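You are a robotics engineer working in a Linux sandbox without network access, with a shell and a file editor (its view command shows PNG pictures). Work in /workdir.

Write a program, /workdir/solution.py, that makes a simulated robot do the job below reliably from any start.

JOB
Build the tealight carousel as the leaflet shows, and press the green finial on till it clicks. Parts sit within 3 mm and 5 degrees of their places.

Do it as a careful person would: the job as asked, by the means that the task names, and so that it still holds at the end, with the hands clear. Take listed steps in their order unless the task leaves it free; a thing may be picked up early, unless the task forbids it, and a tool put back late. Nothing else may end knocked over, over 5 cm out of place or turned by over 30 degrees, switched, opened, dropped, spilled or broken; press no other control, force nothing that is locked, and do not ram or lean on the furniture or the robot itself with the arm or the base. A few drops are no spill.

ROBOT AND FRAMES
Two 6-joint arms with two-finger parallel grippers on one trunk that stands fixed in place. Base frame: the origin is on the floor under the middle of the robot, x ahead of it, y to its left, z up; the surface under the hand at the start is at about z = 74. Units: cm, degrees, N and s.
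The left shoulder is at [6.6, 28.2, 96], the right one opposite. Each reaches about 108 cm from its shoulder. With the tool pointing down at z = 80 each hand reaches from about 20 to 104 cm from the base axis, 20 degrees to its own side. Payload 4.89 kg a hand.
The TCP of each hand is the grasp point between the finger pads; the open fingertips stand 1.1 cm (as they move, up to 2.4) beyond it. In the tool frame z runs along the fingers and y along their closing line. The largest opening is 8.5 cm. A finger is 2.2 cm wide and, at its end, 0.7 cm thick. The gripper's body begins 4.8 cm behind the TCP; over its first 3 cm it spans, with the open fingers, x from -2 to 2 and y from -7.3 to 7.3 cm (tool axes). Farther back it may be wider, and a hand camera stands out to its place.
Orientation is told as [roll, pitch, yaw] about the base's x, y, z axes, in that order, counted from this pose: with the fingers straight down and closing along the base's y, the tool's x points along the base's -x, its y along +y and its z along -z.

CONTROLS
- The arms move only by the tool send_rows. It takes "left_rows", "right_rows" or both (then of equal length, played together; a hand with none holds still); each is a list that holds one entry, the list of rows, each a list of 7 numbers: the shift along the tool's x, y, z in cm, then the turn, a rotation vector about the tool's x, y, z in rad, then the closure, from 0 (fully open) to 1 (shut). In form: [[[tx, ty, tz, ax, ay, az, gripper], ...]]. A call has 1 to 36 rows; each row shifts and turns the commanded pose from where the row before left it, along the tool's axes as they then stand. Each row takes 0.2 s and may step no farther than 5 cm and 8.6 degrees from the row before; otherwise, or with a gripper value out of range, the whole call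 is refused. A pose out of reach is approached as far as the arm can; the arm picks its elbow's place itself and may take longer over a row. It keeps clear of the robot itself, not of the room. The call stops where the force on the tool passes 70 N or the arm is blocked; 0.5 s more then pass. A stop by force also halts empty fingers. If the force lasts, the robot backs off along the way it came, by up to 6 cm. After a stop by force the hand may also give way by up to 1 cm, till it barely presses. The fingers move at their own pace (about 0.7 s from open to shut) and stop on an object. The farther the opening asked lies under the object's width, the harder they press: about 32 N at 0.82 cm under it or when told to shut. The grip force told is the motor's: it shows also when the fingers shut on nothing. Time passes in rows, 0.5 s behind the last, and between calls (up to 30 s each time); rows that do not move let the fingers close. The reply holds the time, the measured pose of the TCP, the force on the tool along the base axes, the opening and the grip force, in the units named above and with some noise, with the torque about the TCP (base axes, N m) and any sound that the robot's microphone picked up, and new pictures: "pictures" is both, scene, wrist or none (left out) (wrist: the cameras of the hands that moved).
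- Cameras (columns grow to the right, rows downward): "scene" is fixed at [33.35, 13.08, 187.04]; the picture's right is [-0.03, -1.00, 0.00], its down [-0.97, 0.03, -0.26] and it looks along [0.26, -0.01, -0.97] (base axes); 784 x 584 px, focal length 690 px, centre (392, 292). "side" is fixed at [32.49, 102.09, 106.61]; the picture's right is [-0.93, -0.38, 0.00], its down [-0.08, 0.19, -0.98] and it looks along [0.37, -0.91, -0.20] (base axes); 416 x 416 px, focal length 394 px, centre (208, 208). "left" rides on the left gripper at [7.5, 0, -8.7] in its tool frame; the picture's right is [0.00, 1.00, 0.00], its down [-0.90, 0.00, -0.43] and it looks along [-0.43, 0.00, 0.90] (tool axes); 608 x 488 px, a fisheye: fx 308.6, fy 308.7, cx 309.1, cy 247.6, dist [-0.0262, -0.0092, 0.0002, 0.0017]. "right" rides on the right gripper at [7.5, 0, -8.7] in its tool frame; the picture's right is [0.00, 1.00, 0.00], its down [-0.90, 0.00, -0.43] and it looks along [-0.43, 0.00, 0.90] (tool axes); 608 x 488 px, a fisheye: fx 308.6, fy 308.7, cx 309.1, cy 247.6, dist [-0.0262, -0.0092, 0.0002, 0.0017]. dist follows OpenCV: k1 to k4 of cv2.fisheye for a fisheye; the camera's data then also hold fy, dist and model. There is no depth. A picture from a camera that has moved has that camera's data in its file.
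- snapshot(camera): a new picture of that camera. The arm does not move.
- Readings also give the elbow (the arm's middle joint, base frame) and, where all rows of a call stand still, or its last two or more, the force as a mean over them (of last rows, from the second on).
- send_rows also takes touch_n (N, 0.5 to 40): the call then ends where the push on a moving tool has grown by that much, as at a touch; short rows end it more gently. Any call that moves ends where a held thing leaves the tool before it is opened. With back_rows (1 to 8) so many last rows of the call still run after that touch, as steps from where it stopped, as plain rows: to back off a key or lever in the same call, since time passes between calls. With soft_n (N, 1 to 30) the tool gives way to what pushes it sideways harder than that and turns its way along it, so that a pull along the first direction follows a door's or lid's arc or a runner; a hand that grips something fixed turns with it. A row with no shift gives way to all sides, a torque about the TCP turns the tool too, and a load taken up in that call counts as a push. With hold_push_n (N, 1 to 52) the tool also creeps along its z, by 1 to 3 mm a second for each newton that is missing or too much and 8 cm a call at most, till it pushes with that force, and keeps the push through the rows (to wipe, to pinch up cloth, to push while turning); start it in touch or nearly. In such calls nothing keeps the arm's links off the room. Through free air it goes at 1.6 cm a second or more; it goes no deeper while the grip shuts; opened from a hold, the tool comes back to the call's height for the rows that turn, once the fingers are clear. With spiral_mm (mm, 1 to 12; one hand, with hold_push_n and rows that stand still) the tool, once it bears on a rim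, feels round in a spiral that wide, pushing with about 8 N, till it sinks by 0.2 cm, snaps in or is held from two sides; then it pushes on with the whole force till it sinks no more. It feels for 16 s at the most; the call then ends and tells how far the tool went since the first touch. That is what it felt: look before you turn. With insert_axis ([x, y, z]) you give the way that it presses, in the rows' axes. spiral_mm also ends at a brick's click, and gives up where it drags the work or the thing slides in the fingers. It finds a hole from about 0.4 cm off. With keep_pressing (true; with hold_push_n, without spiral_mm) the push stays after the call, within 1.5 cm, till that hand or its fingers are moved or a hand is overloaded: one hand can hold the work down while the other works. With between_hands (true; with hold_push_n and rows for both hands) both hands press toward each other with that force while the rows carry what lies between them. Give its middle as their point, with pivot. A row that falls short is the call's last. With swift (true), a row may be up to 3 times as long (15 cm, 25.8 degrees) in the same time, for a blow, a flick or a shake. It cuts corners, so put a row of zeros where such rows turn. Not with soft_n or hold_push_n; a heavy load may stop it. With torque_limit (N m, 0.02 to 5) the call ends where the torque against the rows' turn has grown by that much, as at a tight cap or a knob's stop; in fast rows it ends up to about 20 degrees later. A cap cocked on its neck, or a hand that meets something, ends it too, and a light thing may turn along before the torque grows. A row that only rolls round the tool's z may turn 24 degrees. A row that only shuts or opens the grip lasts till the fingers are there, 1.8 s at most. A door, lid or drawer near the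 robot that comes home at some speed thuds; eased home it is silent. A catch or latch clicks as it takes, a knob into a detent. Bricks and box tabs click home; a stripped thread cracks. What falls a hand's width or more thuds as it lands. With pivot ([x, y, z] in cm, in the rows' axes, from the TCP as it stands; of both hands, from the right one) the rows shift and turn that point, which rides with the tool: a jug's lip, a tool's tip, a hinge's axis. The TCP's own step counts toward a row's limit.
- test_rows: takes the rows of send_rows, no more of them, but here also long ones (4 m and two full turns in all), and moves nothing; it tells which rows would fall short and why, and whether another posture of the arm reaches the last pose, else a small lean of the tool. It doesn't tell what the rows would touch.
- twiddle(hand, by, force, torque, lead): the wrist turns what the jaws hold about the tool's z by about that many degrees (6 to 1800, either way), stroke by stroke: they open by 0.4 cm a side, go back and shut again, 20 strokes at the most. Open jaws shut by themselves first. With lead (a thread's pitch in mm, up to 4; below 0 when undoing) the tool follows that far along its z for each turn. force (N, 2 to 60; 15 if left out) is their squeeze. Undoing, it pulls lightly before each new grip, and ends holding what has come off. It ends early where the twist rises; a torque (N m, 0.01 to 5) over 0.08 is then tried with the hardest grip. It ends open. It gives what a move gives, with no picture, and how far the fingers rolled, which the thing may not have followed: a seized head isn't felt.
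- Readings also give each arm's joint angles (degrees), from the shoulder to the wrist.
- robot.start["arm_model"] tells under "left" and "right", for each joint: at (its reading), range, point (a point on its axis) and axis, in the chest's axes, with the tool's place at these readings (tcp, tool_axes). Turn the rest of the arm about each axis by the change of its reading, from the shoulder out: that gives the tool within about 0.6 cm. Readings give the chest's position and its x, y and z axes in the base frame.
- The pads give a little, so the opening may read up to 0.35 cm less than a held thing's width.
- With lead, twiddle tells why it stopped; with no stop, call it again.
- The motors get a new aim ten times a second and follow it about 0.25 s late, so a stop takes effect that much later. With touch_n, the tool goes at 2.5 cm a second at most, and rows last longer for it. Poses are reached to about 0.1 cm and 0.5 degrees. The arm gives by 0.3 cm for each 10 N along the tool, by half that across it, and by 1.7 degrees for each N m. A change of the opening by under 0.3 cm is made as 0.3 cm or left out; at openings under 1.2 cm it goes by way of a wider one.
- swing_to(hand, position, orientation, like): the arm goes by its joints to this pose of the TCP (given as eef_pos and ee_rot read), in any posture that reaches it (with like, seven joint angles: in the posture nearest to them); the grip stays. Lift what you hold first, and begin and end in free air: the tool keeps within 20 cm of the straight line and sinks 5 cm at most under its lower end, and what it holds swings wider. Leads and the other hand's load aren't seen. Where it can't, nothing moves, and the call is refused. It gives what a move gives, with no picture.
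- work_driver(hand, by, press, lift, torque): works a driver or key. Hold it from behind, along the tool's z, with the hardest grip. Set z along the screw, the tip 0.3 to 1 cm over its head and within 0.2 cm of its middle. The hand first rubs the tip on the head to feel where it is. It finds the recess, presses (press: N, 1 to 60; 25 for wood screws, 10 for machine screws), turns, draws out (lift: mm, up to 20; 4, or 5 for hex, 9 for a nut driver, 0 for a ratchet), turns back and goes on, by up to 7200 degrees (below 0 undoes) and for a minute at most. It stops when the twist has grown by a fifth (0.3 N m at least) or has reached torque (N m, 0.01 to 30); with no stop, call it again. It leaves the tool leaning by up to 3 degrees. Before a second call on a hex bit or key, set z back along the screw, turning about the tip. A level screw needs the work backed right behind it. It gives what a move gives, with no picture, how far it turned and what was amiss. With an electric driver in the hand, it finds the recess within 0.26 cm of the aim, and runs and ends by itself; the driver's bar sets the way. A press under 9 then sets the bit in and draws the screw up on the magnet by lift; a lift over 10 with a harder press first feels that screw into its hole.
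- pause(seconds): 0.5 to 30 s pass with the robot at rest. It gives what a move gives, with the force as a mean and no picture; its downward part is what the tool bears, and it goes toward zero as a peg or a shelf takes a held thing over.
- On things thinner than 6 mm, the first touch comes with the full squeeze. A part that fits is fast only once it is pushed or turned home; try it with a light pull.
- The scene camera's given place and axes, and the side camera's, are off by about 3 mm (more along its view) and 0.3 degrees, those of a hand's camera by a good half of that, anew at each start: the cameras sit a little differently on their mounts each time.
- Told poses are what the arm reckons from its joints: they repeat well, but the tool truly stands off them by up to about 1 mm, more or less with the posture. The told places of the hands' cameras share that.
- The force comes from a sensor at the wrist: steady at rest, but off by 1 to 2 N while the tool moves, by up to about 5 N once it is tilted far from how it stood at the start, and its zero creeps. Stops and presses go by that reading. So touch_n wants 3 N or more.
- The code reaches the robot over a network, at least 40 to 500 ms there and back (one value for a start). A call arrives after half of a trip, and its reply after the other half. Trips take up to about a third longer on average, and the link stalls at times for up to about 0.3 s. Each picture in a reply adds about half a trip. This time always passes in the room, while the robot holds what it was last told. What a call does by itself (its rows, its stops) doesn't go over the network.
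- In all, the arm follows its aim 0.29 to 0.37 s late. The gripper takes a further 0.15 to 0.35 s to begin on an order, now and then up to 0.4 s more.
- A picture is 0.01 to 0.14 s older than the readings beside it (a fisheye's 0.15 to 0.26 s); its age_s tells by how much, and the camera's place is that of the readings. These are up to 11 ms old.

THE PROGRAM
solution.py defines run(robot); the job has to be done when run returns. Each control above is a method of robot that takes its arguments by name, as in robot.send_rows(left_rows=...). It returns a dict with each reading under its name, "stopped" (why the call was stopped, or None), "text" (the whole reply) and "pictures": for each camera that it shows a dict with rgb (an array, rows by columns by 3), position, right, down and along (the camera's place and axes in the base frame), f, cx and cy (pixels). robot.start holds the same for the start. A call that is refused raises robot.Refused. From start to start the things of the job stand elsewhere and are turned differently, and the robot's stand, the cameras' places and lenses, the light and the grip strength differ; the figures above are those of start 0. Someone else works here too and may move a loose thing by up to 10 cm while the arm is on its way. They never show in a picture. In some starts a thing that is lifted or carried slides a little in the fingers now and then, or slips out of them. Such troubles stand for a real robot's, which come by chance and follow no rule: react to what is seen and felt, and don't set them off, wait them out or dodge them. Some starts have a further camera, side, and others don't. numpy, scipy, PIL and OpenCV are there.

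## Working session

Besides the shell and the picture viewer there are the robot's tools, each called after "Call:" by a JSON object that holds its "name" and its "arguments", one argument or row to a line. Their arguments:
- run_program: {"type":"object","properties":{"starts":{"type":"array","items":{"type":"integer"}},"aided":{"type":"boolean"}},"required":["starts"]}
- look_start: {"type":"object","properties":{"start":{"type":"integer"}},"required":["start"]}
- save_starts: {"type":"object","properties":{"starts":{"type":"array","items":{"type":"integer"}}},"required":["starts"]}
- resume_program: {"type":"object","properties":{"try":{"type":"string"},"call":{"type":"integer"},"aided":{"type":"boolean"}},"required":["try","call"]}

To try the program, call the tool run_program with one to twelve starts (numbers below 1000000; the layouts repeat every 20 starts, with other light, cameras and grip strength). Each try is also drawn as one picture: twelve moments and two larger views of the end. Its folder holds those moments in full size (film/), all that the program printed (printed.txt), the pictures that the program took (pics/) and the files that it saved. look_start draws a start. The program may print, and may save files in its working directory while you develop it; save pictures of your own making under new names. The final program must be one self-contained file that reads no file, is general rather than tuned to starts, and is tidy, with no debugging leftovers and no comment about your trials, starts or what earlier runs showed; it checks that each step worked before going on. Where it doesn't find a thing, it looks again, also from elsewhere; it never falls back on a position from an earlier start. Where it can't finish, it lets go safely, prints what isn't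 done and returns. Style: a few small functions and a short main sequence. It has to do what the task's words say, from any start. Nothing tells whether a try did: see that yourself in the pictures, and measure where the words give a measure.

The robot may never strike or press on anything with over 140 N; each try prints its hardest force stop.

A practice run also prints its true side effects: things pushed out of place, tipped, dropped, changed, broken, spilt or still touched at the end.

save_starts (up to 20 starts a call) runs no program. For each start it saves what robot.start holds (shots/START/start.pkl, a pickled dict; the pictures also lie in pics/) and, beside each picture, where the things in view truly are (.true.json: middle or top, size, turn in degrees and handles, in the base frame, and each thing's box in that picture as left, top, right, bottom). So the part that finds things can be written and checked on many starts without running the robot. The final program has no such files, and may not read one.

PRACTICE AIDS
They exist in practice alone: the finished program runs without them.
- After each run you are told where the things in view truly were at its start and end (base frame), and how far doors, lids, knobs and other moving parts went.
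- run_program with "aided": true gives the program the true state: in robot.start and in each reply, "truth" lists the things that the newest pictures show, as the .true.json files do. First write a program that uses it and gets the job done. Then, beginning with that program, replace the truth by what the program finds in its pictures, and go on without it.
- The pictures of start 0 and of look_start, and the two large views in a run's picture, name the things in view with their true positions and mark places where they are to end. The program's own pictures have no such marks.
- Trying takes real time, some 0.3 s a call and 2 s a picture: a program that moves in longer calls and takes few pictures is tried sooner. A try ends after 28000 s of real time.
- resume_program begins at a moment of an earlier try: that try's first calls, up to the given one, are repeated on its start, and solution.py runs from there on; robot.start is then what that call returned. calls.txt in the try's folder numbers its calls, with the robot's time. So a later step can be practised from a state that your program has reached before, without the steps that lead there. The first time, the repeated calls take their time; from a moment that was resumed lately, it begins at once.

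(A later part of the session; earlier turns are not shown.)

Call:
{"name": "run_program", "arguments": {
  "starts": [92,93,94,95,96,97,98,99,100,101,102,103]
}}

```text
start 92: the program ran to its end; ended at 1203 s after 552 calls; force stops 0; side effects: none; picture: runs/041_start92/film.png
truly, at the start (base frame, cm): carousel base middle [61.7, 8.5, 76.0], turned -165.0 degrees; tealight middle [38.8, 37.3, 75.1], turned 110.0 degrees; tealight middle [58.7, 26.1, 75.1], turned 170.0 degrees; tealight middle [41.1, 24.8, 75.1], turned -15.0 degrees; tealight middle [55.8, 44.4, 75.1], turned -109.0 degrees; green mast middle [69.7, 32.3, 80.3], turned 91.0 degrees; brass spindle middle [80.5, 2.0, 77.5], turned -157.0 degrees; red hub middle [39.5, 8.2, 75.3], turned -160.0 degrees; wooden vane middle [67.5, -12.5, 75.1], turned -98.0 degrees; wooden vane middle [87.9, -9.2, 75.1], turned -45.0 degrees; wooden vane middle [42.2, -28.6, 75.1], turned -137.0 degrees; wooden vane middle [35.3, -4.9, 75.1], turned -110.0 degrees; wooden vane middle [84.7, -21.2, 75.1], turned -79.0 degrees; wooden vane middle [73.4, -29.2, 75.1], turned 4.0 degrees; green finial middle [52.5, -22.5, 74.9], turned 148.0 degrees; vane holder middle [62.2, -19.5, 75.4], turned -90.0 degrees
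truly, at the end (base frame, cm): carousel base middle [61.7, 8.5, 76.0], turned -165.0 degrees; tealight middle [58.4, 2.7, 76.9], turned 78.0 degrees; tealight middle [65.1, 14.1, 76.9], turned 155.0 degrees; tealight middle [56.1, 11.8, 76.9], turned -19.0 degrees; tealight middle [67.4, 5.2, 76.9], turned -154.0 degrees; green mast middle [61.7, 8.5, 81.5], turned 70.0 degrees; brass spindle middle [61.7, 8.5, 89.0], turned -158.0 degrees; red hub middle [61.7, 8.5, 90.0], turned -167.0 degrees; wooden vane middle [59.9, 2.3, 91.0], turned -107.0 degrees; wooden vane middle [68.0, 10.0, 91.0], turned 13.0 degrees; wooden vane middle [55.5, 7.0, 91.0], turned -167.0 degrees; wooden vane middle [66.2, 3.8, 91.0], turned -47.0 degrees; wooden vane middle [63.6, 14.7, 91.0], turned 73.0 degrees; wooden vane middle [57.3, 13.2, 91.0], turned 133.0 degrees; green finial middle [61.7, 8.5, 93.1], turned -76.0 degrees; pink tablet middle [31.9, -57.0, 79.0], turned -90.0 degrees
Trouble: the vane slipped out of the left hand.
The carousel is built, and the finial has clicked on.

start 93: the program ran to its end; ended at 1358 s after 595 calls; force stops 0; side effects: none; picture: runs/041_start93/film.png
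truly, at the start (base frame, cm): carousel base middle [65.0, 11.2, 76.0], turned -91.0 degrees; tealight middle [64.3, 48.6, 75.1], turned -71.0 degrees; tealight middle [56.1, 35.5, 75.1], turned -155.0 degrees; tealight middle [80.3, -2.0, 75.1], turned -123.0 degrees; tealight middle [36.6, 25.0, 75.1], turned -7.0 degrees; green mast middle [71.7, 31.7, 80.3], turned 93.0 degrees; brass spindle middle [62.3, 28.3, 77.5], turned 64.0 degrees; red hub middle [42.9, 17.3, 75.3], turned -21.0 degrees; wooden vane middle [53.7, -14.8, 75.1], turned -123.0 degrees; wooden vane middle [50.1, 1.1, 75.1], turned 77.0 degrees; wooden vane middle [74.3, -14.1, 75.1], turned 82.0 degrees; wooden vane middle [43.0, -25.4, 75.1], turned -139.0 degrees; wooden vane middle [70.5, -34.2, 75.1], turned -114.0 degrees; wooden vane middle [40.0, -7.1, 75.1], turned 157.0 degrees; green finial middle [69.5, -10.0, 74.9], turned 149.0 degrees; mast holder middle [71.8, 28.9, 75.3], turned -87.0 degrees
truly, at the end (base frame, cm): carousel base middle [65.0, 11.2, 76.0], turned -91.0 degrees; tealight middle [60.3, 6.6, 76.9], turned -103.0 degrees; tealight middle [60.4, 16.0, 76.9], turned -170.0 degrees; tealight middle [69.6, 6.5, 76.9], turned -121.0 degrees; tealight middle [69.6, 15.8, 76.9], turned -3.0 degrees; green mast middle [65.0, 11.2, 81.5], turned 76.0 degrees; brass spindle middle [65.0, 11.2, 89.0], turned 46.0 degrees; red hub middle [65.0, 11.2, 90.0], turned -31.0 degrees; wooden vane middle [70.5, 7.9, 91.0], turned -31.0 degrees; wooden vane middle [64.8, 4.8, 91.0], turned -91.0 degrees; wooden vane middle [70.6, 14.3, 91.0], turned 29.0 degrees; wooden vane middle [65.1, 17.7, 91.0], turned 89.0 degrees; wooden vane middle [59.5, 14.6, 91.0], turned 149.0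 degrees; wooden vane middle [59.3, 8.1, 91.0], turned -151.0 degrees; green finial middle [65.0, 11.2, 93.1], turned -90.0 degrees; pink tablet middle [31.9, -57.0, 79.0], turned -90.0 degrees
Trouble: the tealight slipped out of the left hand.
Trouble: the vane slipped out of the right hand.
The carousel is built, and the finial has clicked on.

start 94: the program ran to its end; ended at 1341 s after 543 calls; force stops 0; side effects: none; picture: runs/041_start94/film.png
truly, at the start (base frame, cm): carousel base middle [67.9, 13.5, 76.0], turned -90.0 degrees; tealight middle [63.5, 39.8, 75.1], turned -70.0 degrees; tealight middle [67.0, 32.0, 75.1], turned -156.0 degrees; tealight middle [50.5, 16.8, 75.1], turned -20.0 degrees; tealight middle [60.6, 48.1, 75.1], turned 57.0 degrees; green mast middle [74.1, 37.7, 80.3], turned 88.0 degrees; brass spindle middle [62.0, 26.3, 77.5], turned -149.0 degrees; red hub middle [59.1, -7.0, 75.3], turned -70.0 degrees; wooden vane middle [88.3, 5.3, 75.1], turned -135.0 degrees; wooden vane middle [50.1, 7.6, 75.1], turned -179.0 degrees; wooden vane middle [81.9, -5.4, 75.1], turned -56.0 degrees; wooden vane middle [44.0, -9.4, 75.1], turned -120.0 degrees; wooden vane middle [49.6, -5.3, 75.1], turned 87.0 degrees; wooden vane middle [84.5, -28.9, 75.1], turned -133.0 degrees; green finial middle [55.6, -34.6, 74.9], turned 49.0 degrees; vane holder middle [67.2, -14.5, 75.4], turned -90.0 degrees
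truly, at the end (base frame, cm): carousel base middle [67.9, 13.5, 76.0], turned -90.0 degrees; tealight middle [63.2, 8.9, 76.9], turned -104.0 degrees; tealight middle [72.5, 18.2, 76.9], turned -171.0 degrees; tealight middle [63.3, 18.2, 76.9], turned -21.0 degrees; tealight middle [72.5, 8.9, 76.9], turned 24.0 degrees; green mast middle [67.9, 13.5, 81.5], turned 72.0 degrees; brass spindle middle [67.9, 13.5, 89.0], turned -164.0 degrees; red hub middle [67.9, 13.5, 90.0], turned -60.0 degrees; wooden vane middle [64.7, 8.0, 91.0], turned -120.0 degrees; wooden vane middle [71.1, 7.9, 91.0], turned -60.0 degrees; wooden vane middle [74.4, 13.5, 91.0], turned 0.0 degrees; wooden vane middle [61.5, 13.5, 91.0], turned 180.0 degrees; wooden vane middle [71.2, 19.1, 91.0], turned 60.0 degrees; wooden vane middle [64.7, 19.1, 91.0], turned 120.0 degrees; green finial middle [67.9, 13.5, 93.1], turned -75.0 degrees; pink tablet middle [36.9, -52.0, 79.0], turned -90.0 degrees
The carousel is built, and the finial has clicked on.

start 95: the program ran to its end; ended at 1352 s after 541 calls; force stops 0; side effects: none; picture: runs/041_start95/film.png
truly, at the start (base frame, cm): carousel base middle [65.9, 15.3, 76.0], turned 15.0 degrees; tealight middle [42.0, 24.7, 75.1], turned 57.0 degrees; tealight middle [61.0, 41.2, 75.1], turned -98.0 degrees; tealight middle [46.9, 16.5, 75.1], turned 176.0 degrees; tealight middle [50.5, 50.5, 75.1], turned -95.0 degrees; green mast middle [69.4, 40.2, 80.3], turned 75.0 degrees; brass spindle middle [61.0, 35.5, 77.5], turned -173.0 degrees; red hub middle [47.4, -6.9, 75.3], turned 171.0 degrees; wooden vane middle [68.0, -3.0, 76.5], turned 0.0 degrees; wooden vane middle [44.6, -29.6, 75.1],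 turned -168.0 degrees; wooden vane middle [85.8, -8.1, 75.1], turned 143.0 degrees; wooden vane middle [33.8, 8.0, 75.1], turned 141.0 degrees; wooden vane middle [35.1, -3.0, 75.1], turned 149.0 degrees; wooden vane middle [74.0, -27.7, 75.1], turned 118.0 degrees; green finial middle [48.2, -15.1, 74.9], turned 41.0 degrees; vane holder middle [62.2, -14.5, 75.4], turned -90.0 degrees
truly, at the end (base frame, cm): carousel base middle [65.9, 15.3, 76.0], turned 15.0 degrees; tealight middle [60.3, 18.7, 76.9], turned 53.0 degrees; tealight middle [69.3, 21.1, 76.9], turned -113.0 degrees; tealight middle [62.6, 9.6, 76.9], turned 175.0 degrees; tealight middle [71.6, 11.9, 76.9], turned -137.0 degrees; green mast middle [66.0, 15.3, 81.5], turned 67.0 degrees; brass spindle middle [66.0, 15.3, 89.0], turned 178.0 degrees; red hub middle [66.0, 15.3, 90.0], turned -165.0 degrees; wooden vane middle [72.2, 17.0, 91.0], turned 15.0 degrees; wooden vane middle [61.4, 19.9, 91.0], turned 135.0 degrees; wooden vane middle [70.5, 10.8, 91.0], turned -45.0 degrees; wooden vane middle [64.3, 9.1, 91.0], turned -105.0 degrees; wooden vane middle [59.7, 13.7, 91.0], turned -165.0 degrees; wooden vane middle [67.6, 21.6, 91.0], turned 75.0 degrees; green finial middle [66.0, 15.3, 93.1], turned -91.0 degrees; pink tablet middle [31.9, -52.0, 79.0], turned -90.0 degrees
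The carousel is built, and the finial has clicked on.

start 96: the program ran to its end; ended at 1178 s after 583 calls; force stops 0; side effects: none; picture: runs/041_start96/film.png
truly, at the start (base frame, cm): carousel base middle [72.9, 3.5, 76.0], turned -90.0 degrees; tealight middle [63.2, 37.1, 75.1], turned 42.0 degrees; tealight middle [56.3, 19.7, 75.1], turned -161.0 degrees; tealight middle [71.6, 38.6, 75.1], turned -27.0 degrees; tealight middle [68.9, 18.8, 75.1], turned 150.0 degrees; green mast middle [77.9, 29.3, 80.3], turned 87.0 degrees; brass spindle middle [85.1, 18.5, 77.5], turned -148.0 degrees; red hub middle [52.2, -18.8, 75.3], turned 65.0 degrees; wooden vane middle [54.4, -0.2, 75.1], turned -42.0 degrees; wooden vane middle [79.8, -13.2, 75.1], turned 31.0 degrees; wooden vane middle [57.9, -32.5, 75.1], turned -8.0 degrees; wooden vane middle [88.1, -11.4, 75.1], turned 65.0 degrees; wooden vane middle [58.2, -10.4, 75.1], turned -12.0 degrees; wooden vane middle [87.5, -35.4, 75.1], turned 95.0 degrees; green finial middle [87.5, -0.9, 74.9], turned 52.0 degrees; vane holder middle [72.2, -24.5, 75.4], turned -90.0 degrees
truly, at the end (base frame, cm): carousel base middle [72.9, 3.5, 76.0], turned -90.0 degrees; tealight middle [68.2, 8.2, 76.9], turned 13.0 degrees; tealight middle [77.5, 8.2, 76.9], turned -176.0 degrees; tealight middle [68.2, -1.1, 76.9], turned -67.0 degrees; tealight middle [77.5, -1.2, 76.9], turned 136.0 degrees; green mast middle [72.9, 3.5, 81.5], turned 61.0 degrees; brass spindle middle [72.9, 3.5, 89.0], turned -164.0 degrees; red hub middle [72.9, 3.5, 90.0], turned 90.0 degrees; wooden vane middle [67.3, 6.7, 91.0], turned 150.0 degrees; wooden vane middle [78.5, 0.3, 91.0], turned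 -30.0 degrees; wooden vane middle [72.9, -3.0, 91.0], turned -90.0 degrees; wooden vane middle [73.0, 9.9, 91.0], turned 90.0 degrees; wooden vane middle [78.5, 6.7, 91.0], turned 30.0 degrees; wooden vane middle [67.4, 0.3, 91.0], turned -150.0 degrees; green finial middle [72.9, 3.5, 93.1], turned 114.0 degrees; pink tablet middle [41.9, -62.0, 79.0], turned -90.0 degrees
Trouble: the tealight is not where it was.
The carousel is built, and the finial has clicked on.

start 97: the program ran to its end; ended at 1308 s after 558 calls; force stops 0; side effects: none; picture: runs/041_start97/film.png
truly, at the start (base frame, cm): carousel base middle [62.7, 10.7, 76.0], turned -89.0 degrees; tealight middle [72.7, 39.3, 75.1], turned 110.0 degrees; tealight middle [53.5, 27.9, 75.1], turned -138.0 degrees; tealight middle [39.0, 18.7, 75.1], turned 171.0 degrees; tealight middle [63.3, 44.8, 75.1], turned -126.0 degrees; green mast middle [61.3, 32.3, 80.3], turned 87.0 degrees; brass spindle middle [48.9, 22.5, 77.5], turned 18.0 degrees; red hub middle [43.6, 6.8, 75.3], turned -61.0 degrees; wooden vane middle [43.7, -28.0, 75.1], turned -142.0 degrees; wooden vane middle [45.6, -16.3, 75.1], turned 152.0 degrees; wooden vane middle [78.2, -30.8, 75.1], turned -51.0 degrees; wooden vane middle [67.1, -41.7, 75.1], turned 170.0 degrees; wooden vane middle [74.3, -17.5, 75.1], turned -114.0 degrees; wooden vane middle [56.2, -14.1, 75.1], turned 78.0 degrees; green finial middle [45.7, -4.3, 74.9], turned -178.0 degrees; leaflet middle [89.5, 40.2, 87.3], turned -89.0 degrees
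truly, at the end (base frame, cm): carousel base middle [62.7, 10.7, 76.0], turned -89.0 degrees; tealight middle [67.4, 15.4, 76.9], turned 82.0 degrees; tealight middle [58.0, 15.3, 76.9], turned -155.0 degrees; tealight middle [67.4, 6.2, 76.9], turned 172.0 degrees; tealight middle [58.1, 6.0, 76.9], turned -168.0 degrees; green mast middle [62.7, 10.7, 81.5], turned 68.0 degrees; brass spindle middle [62.7, 10.7, 89.0], turned 3.0 degrees; red hub middle [62.7, 10.7, 90.0], turned -29.0 degrees; wooden vane middle [62.6, 17.2, 91.0], turned 91.0 degrees; wooden vane middle [68.4, 7.6, 91.0], turned -29.0 degrees; wooden vane middle [57.2, 7.4, 91.0], turned -149.0 degrees; wooden vane middle [57.1, 13.9, 91.0], turned 151.0 degrees; wooden vane middle [62.8, 4.3, 91.0], turned -89.0 degrees; wooden vane middle [68.3, 14.0, 91.0], turned 31.0 degrees; green finial middle [62.7, 10.7, 93.1], turned -131.0 degrees; pink tablet middle [31.9, -57.0, 79.0], turned -90.0 degrees
Trouble: the finial slipped out of the left hand.
The carousel is built, and the finial has clicked on.

start 98: the program ran to its end; ended at 1104 s after 542 calls; force stops 0; side effects: none; picture: runs/041_start98/film.png
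truly, at the start (base frame, cm): carousel base middle [69.7, 8.2, 76.0], turned -88.0 degrees; tealight middle [40.1, 26.6, 75.1], turned -137.0 degrees; tealight middle [48.5, 28.8, 75.1], turned -79.0 degrees; tealight middle [63.4, 30.5, 75.1], turned 100.0 degrees; tealight middle [59.6, 23.0, 75.1], turned -90.0 degrees; green mast middle [74.9, 36.6, 80.3], turned 78.0 degrees; brass spindle middle [76.5, 21.0, 77.5], turned 68.0 degrees; red hub middle [49.6, 0.4, 75.3], turned 57.0 degrees; wooden vane middle [44.2, 11.9, 75.1], turned 137.0 degrees; wooden vane middle [56.9, -9.2, 75.1], turned 85.0 degrees; wooden vane middle [80.6, -9.8, 75.1], turned 89.0 degrees; wooden vane middle [82.2, -22.4, 75.1], turned -29.0 degrees; wooden vane middle [41.9, -16.0, 75.1], turned -105.0 degrees; wooden vane middle [56.2, -23.9, 75.1], turned -74.0 degrees; green finial middle [84.9, -41.5, 74.9], turned 112.0 degrees; mast holder middle [74.3, 33.9, 75.3], turned -102.0 degrees
truly, at the end (base frame, cm): carousel base middle [69.7, 8.2, 76.0], turned -88.0 degrees; tealight middle [74.4, 3.7, 76.9], turned -148.0 degrees; tealight middle [65.1, 3.4, 76.9], turned -108.0 degrees; tealight middle [74.2, 13.1, 76.9], turned 88.0 degrees; tealight middle [64.8, 12.7, 76.9], turned -106.0 degrees; green mast middle [69.7, 8.2, 81.5], turned 60.0 degrees; brass spindle middle [69.7, 8.2, 89.0], turned 64.0 degrees; red hub middle [69.7, 8.2, 90.0], turned 61.0 degrees; wooden vane middle [66.4, 13.7, 91.0], turned 121.0 degrees; wooden vane middle [73.0, 2.7, 91.0], turned -59.0 degrees; wooden vane middle [76.1, 8.3, 91.0], turned 1.0 degrees; wooden vane middle [66.6, 2.6, 91.0], turned -119.0 degrees; wooden vane middle [63.3, 8.1, 91.0], turned -179.0 degrees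; wooden vane middle [72.8, 13.9, 91.0], turned 61.0 degrees; green finial middle [69.7, 8.2, 93.1], turned -74.0 degrees; pink tablet middle [36.9, -57.0, 79.0], turned -90.0 degrees
The carousel is built, and the finial has clicked on.

start 99: the program ran to its end; ended at 1138 s after 545 calls; force stops 0; side effects: none; picture: runs/041_start99/film.png
truly, at the start (base frame, cm): carousel base middle [62.9, 8.5, 76.0], turned -90.0 degrees; tealight middle [60.9, 30.9, 75.1], turned -18.0 degrees; tealight middle [58.1, 23.1, 75.1], turned -152.0 degrees; tealight middle [45.9, 16.2, 75.1], turned -26.0 degrees; tealight middle [52.6, 35.1, 75.1], turned -132.0 degrees; green mast middle [70.0, 29.2, 80.3], turned 86.0 degrees; brass spindle middle [47.5, 22.9, 77.5], turned 165.0 degrees; red hub middle [75.7, -39.3, 75.3], turned -174.0 degrees; wooden vane middle [44.3, 6.6, 75.1], turned 75.0 degrees; wooden vane middle [36.6, -14.2, 75.1], turned -44.0 degrees; wooden vane middle [51.3, -9.3, 75.1], turned -15.0 degrees; wooden vane middle [81.2, -1.3, 75.1], turned -34.0 degrees; wooden vane middle [81.2, -25.5, 75.1], turned -55.0 degrees; wooden vane middle [49.0, -22.4, 75.1], turned 111.0 degrees; green finial middle [48.2, -5.2, 74.9], turned 165.0 degrees; vane holder middle [62.2, -19.5, 75.4], turned -90.0 degrees
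truly, at the end (base frame, cm): carousel base middle [62.9, 8.5, 76.0], turned -90.0 degrees; tealight middle [58.2, 3.8, 76.9], turned -48.0 degrees; tealight middle [58.1, 13.2, 76.9], turned -169.0 degrees; tealight middle [67.6, 13.3, 76.9], turned -26.0 degrees; tealight middle [67.6, 3.9, 76.9], turned -161.0 degrees; green mast middle [62.9, 8.5, 81.5], turned 68.0 degrees; brass spindle middle [62.9, 8.5, 89.0], turned 158.0 degrees; red hub middle [62.9, 8.5, 90.0], turned -120.0 degrees; wooden vane middle [59.6, 3.0, 91.0], turned -120.0 degrees; wooden vane middle [59.7, 14.1, 91.0], turned 120.0 degrees; wooden vane middle [69.3, 8.5, 91.0], turned 0.0 degrees; wooden vane middle [66.1, 2.9, 91.0], turned -60.0 degrees; wooden vane middle [56.4, 8.5, 91.0], turned 180.0 degrees; wooden vane middle [66.1, 14.1, 91.0], turned 60.0 degrees; green finial middle [62.9, 8.5, 93.1], turned -75.0 degrees; pink tablet middle [31.9, -57.0, 79.0], turned -90.0 degrees
The carousel is built, and the finial has clicked on.

start 100: the program ran to its end; ended at 1336 s after 577 calls; force stops 0; side effects: none; picture: runs/041_start100/film.png
truly, at the start (base frame, cm): carousel base middle [63.8, 7.8, 76.0], turned -86.0 degrees; tealight middle [40.6, 22.2, 75.1], turned -24.0 degrees; tealight middle [68.1, 24.7, 75.1], turned 98.0 degrees; tealight middle [80.8, 14.9, 75.1], turned 24.0 degrees; tealight middle [47.6, 10.2, 75.1], turned 122.0 degrees; green mast middle [59.7, 36.8, 80.3], turned 74.0 degrees; brass spindle middle [60.2, 23.4, 77.5], turned -126.0 degrees; red hub middle [37.9, 13.5, 75.3], turned -176.0 degrees; wooden vane middle [55.9, -9.3, 75.1], turned 3.0 degrees; wooden vane middle [83.3, -6.9, 75.1], turned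 -20.0 degrees; wooden vane middle [84.3, -19.7, 75.1], turned -119.0 degrees; wooden vane middle [35.5, -2.3, 75.1], turned -13.0 degrees; wooden vane middle [46.1, -20.5, 75.1], turned -114.0 degrees; wooden vane middle [48.6, -32.6, 75.1], turned 111.0 degrees; green finial middle [52.1, -17.1, 74.9], turned -34.0 degrees; vane holder middle [65.5, -19.1, 75.4], turned -87.0 degrees
truly, at the end (base frame, cm): carousel base middle [63.7, 7.8, 76.0], turned -86.0 degrees; tealight middle [68.7, 3.4, 76.9], turned -35.0 degrees; tealight middle [68.1, 12.7, 76.9], turned 86.0 degrees; tealight middle [58.7, 12.1, 76.9], turned 16.0 degrees; tealight middle [59.4, 2.9, 76.9], turned 121.0 degrees; green mast middle [63.7, 7.8, 81.5], turned 41.0 degrees; brass spindle middle [63.8, 7.8, 89.0], turned -138.0 degrees; red hub middle [63.8, 7.8, 90.0], turned -177.0 degrees; wooden vane middle [67.3, 2.4, 91.0], turned -57.0 degrees; wooden vane middle [60.8, 2.0, 91.0], turned -117.0 degrees; wooden vane middle [70.2, 8.1, 91.0], turned 3.0 degrees; wooden vane middle [60.3, 13.2, 91.0], turned 123.0 degrees; wooden vane middle [57.3, 7.4, 91.0], turned -177.0 degrees; wooden vane middle [66.7, 13.5, 91.0], turned 63.0 degrees; green finial middle [63.8, 7.8, 93.1], turned 138.0 degrees; pink tablet middle [31.9, -57.0, 79.0], turned -90.0 degrees
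Trouble: the hub slipped out of the left hand.
The carousel is built, and the finial has clicked on.

start 101: the program ran to its end; ended at 1220 s after 542 calls; force stops 0; side effects: none; picture: runs/041_start101/film.png
truly, at the start (base frame, cm): carousel base middle [84.0, -1.9, 76.0], turned 9.0 degrees; tealight middle [62.7, 9.1, 75.1], turned 62.0 degrees; tealight middle [67.1, 40.1, 75.1], turned 164.0 degrees; tealight middle [52.2, 18.9, 75.1], turned -83.0 degrees; tealight middle [64.7, 28.4, 75.1], turned -17.0 degrees; green mast middle [73.0, 23.7, 80.3], turned 94.0 degrees; brass spindle middle [68.1, 5.0, 77.5], turned 107.0 degrees; red hub middle [66.8, -1.5, 75.3], turned -85.0 degrees; wooden vane middle [73.4, -40.1, 75.1], turned -109.0 degrees; wooden vane middle [73.0, -17.6, 76.5], turned 0.0 degrees; wooden vane middle [47.1, 2.1, 75.1], turned 5.0 degrees; wooden vane middle [55.0, -32.8, 75.1], turned -110.0 degrees; wooden vane middle [55.3, -11.6, 75.1], turned 90.0 degrees; wooden vane middle [77.1, -26.3, 75.1], turned 170.0 degrees; green finial middle [84.7, -35.0, 74.9], turned 52.0 degrees; vane holder middle [67.2, -24.5, 75.4], turned -90.0 degrees
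truly, at the end (base frame, cm): carousel base middle [84.0, -1.9, 76.0], turned 9.0 degrees; tealight middle [78.7, 2.0, 76.9], turned 60.0 degrees; tealight middle [80.1, -7.3, 76.9], turned 131.0 degrees; tealight middle [88.0, 3.4, 76.9], turned -103.0 degrees; tealight middle [89.4, -5.9, 76.9], turned 8.0 degrees; green mast middle [84.0, -1.9, 81.5], turned -52.0 degrees; brass spindle middle [84.0, -1.9, 89.0], turned 64.0 degrees; red hub middle [84.0, -1.9, 90.0], turned -81.0 degrees; wooden vane middle [79.0, -6.0, 91.0], turned -141.0 degrees; wooden vane middle [78.0, 0.4, 91.0], turned 159.0 degrees; wooden vane middle [83.0, 4.4, 91.0], turned 99.0 degrees; wooden vane middle [89.0, 2.1, 91.0], turned 39.0 degrees; wooden vane middle [90.0, -4.3, 91.0], turned -21.0 degrees; wooden vane middle [85.0, -8.3, 91.0], turned -81.0 degrees; green finial middle [84.0, -1.9, 93.1], turned 159.0 degrees; pink tablet middle [36.9, -62.0, 79.0], turned -90.0 degrees
truly, parts that move: window handle turns from 0 (shut) to 90 (open) degrees: 0 at the start, 0 to 0 on the way, 0 at the end
Trouble: the tealight is not where it was.
The carousel is built, and the finial has clicked on.

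start 102: the program ran to its end; ended at 1189 s after 570 calls; force stops 0; side effects: none; picture: runs/041_start102/film.png
truly, at the start (base frame, cm): carousel base middle [49.5, 5.5, 76.0], turned -8.0 degrees; tealight middle [66.5, 30.5, 75.1], turned -3.0 degrees; tealight middle [72.1, 40.5, 75.1], turned 14.0 degrees; tealight middle [56.0, 28.4, 75.1], turned 145.0 degrees; tealight middle [68.5, 7.3, 75.1], turned -13.0 degrees; green mast middle [66.0, 22.9, 80.3], turned 108.0 degrees; brass spindle middle [78.5, 0.3, 77.5], turned -114.0 degrees; red hub middle [91.3, -15.0, 75.3], turned 136.0 degrees; wooden vane middle [86.7, -25.0, 75.1], turned -19.0 degrees; wooden vane middle [53.8, -20.1, 75.1], turned -35.0 degrees; wooden vane middle [80.7, 12.0, 75.1], turned 94.0 degrees; wooden vane middle [72.7, -18.6, 76.5], turned 4.0 degrees; wooden vane middle [90.8, -2.1, 75.1], turned -52.0 degrees; wooden vane middle [55.6, -34.6, 75.1], turned -61.0 degrees; green finial middle [34.9, -0.5, 74.9], turned -177.0 degrees; vane holder middle [66.7, -16.7, 75.4], turned -86.0 degrees
truly, at the end (base frame, cm): carousel base middle [49.5, 5.5, 76.0], turned -8.0 degrees; tealight middle [53.5, 0.3, 76.9], turned -39.0 degrees; tealight middle [44.2, 1.4, 76.9], turned -36.0 degrees; tealight middle [45.4, 10.8, 76.9], turned 121.0 degrees; tealight middle [54.7, 9.6, 76.9], turned -21.0 degrees; green mast middle [49.5, 5.5, 81.5], turned 92.0 degrees; brass spindle middle [49.5, 5.5, 89.0], turned -123.0 degrees; red hub middle [49.4, 5.5, 90.0], turned 172.0 degrees; wooden vane middle [43.1, 6.4, 91.0], turned 172.0 degrees; wooden vane middle [51.9, -0.5, 91.0], turned -68.0 degrees; wooden vane middle [47.0, 11.5, 91.0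], turned 112.0 degrees; wooden vane middle [55.8, 4.6, 91.0], turned -8.0 degrees; wooden vane middle [45.5, 0.5, 91.0], turned -128.0 degrees; wooden vane middle [53.4, 10.6, 91.0], turned 52.0 degrees; green finial middle [49.5, 5.5, 93.1], turned 8.0 degrees; pink tablet middle [36.9, -57.0, 79.0], turned -90.0 degrees
Trouble: the vane slipped out of the left hand.
Trouble: the finial is not where it was.
The carousel is built, and the finial has clicked on.

start 103: the program ran to its end; ended at 1179 s after 546 calls; force stops 0; side effects: none; picture: runs/041_start103/film.png
truly, at the start (base frame, cm): carousel base middle [71.5, 13.0, 76.0], turned -95.0 degrees; tealight middle [63.0, 45.1, 75.1], turned -126.0 degrees; tealight middle [58.1, 37.3, 75.1], turned -110.0 degrees; tealight middle [71.2, 49.6, 75.1], turned 177.0 degrees; tealight middle [45.0, 45.8, 75.1], turned 133.0 degrees; green mast middle [67.2, 34.3, 80.3], turned 92.0 degrees; brass spindle middle [56.9, 18.9, 77.5], turned -99.0 degrees; red hub middle [53.6, -14.3, 75.3], turned 46.0 degrees; wooden vane middle [79.2, -4.5, 75.1], turned -76.0 degrees; wooden vane middle [65.8, -28.7, 76.3], turned -25.0 degrees; wooden vane middle [81.8, -34.3, 75.1], turned 78.0 degrees; wooden vane middle [88.6, -8.5, 75.1], turned 23.0 degrees; wooden vane middle [48.9, 4.0, 75.1], turned 72.0 degrees; wooden vane middle [61.9, -6.6, 75.1], turned -107.0 degrees; green finial middle [55.7, 26.4, 74.9], turned -34.0 degrees; mast holder middle [67.3, 31.5, 75.3], turned -88.0 degrees
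truly, at the end (base frame, cm): carousel base middle [71.5, 13.0, 76.0], turned -95.0 degrees; tealight middle [76.5, 17.2, 76.9], turned -148.0 degrees; tealight middle [67.3, 18.1, 76.9], turned -129.0 degrees; tealight middle [66.5, 8.8, 76.9], turned 142.0 degrees; tealight middle [75.7, 7.9, 76.9], turned 97.0 degrees; green mast middle [71.5, 13.0, 81.5], turned 66.0 degrees; brass spindle middle [71.5, 13.0, 89.0], turned -105.0 degrees; red hub middle [71.5, 13.0, 90.0], turned 84.0 degrees; wooden vane middle [70.8, 6.6, 91.0], turned -96.0 degrees; wooden vane middle [72.2, 19.4, 91.0], turned 84.0 degrees; wooden vane middle [66.3, 16.8, 91.0], turned 144.0 degrees; wooden vane middle [77.4, 15.6, 91.0], turned 24.0 degrees; wooden vane middle [65.6, 10.4, 91.0], turned -156.0 degrees; wooden vane middle [76.7, 9.2, 91.0], turned -36.0 degrees; green finial middle [71.5, 13.0, 93.1], turned 145.0 degrees; pink tablet middle [36.9, -52.0, 79.0], turned -90.0 degrees
The carousel is built, and the finial has clicked on.
```

```bash
cd /workdir; cp solution.py dev/good_041.py; md5sum solution.py; df -h /workdir | tail -1
```

```text
c2a2db6b8bd0d78dcd0a84594fbd10ab  solution.py
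/dev/vda        252G   43G   39G  52% /
```

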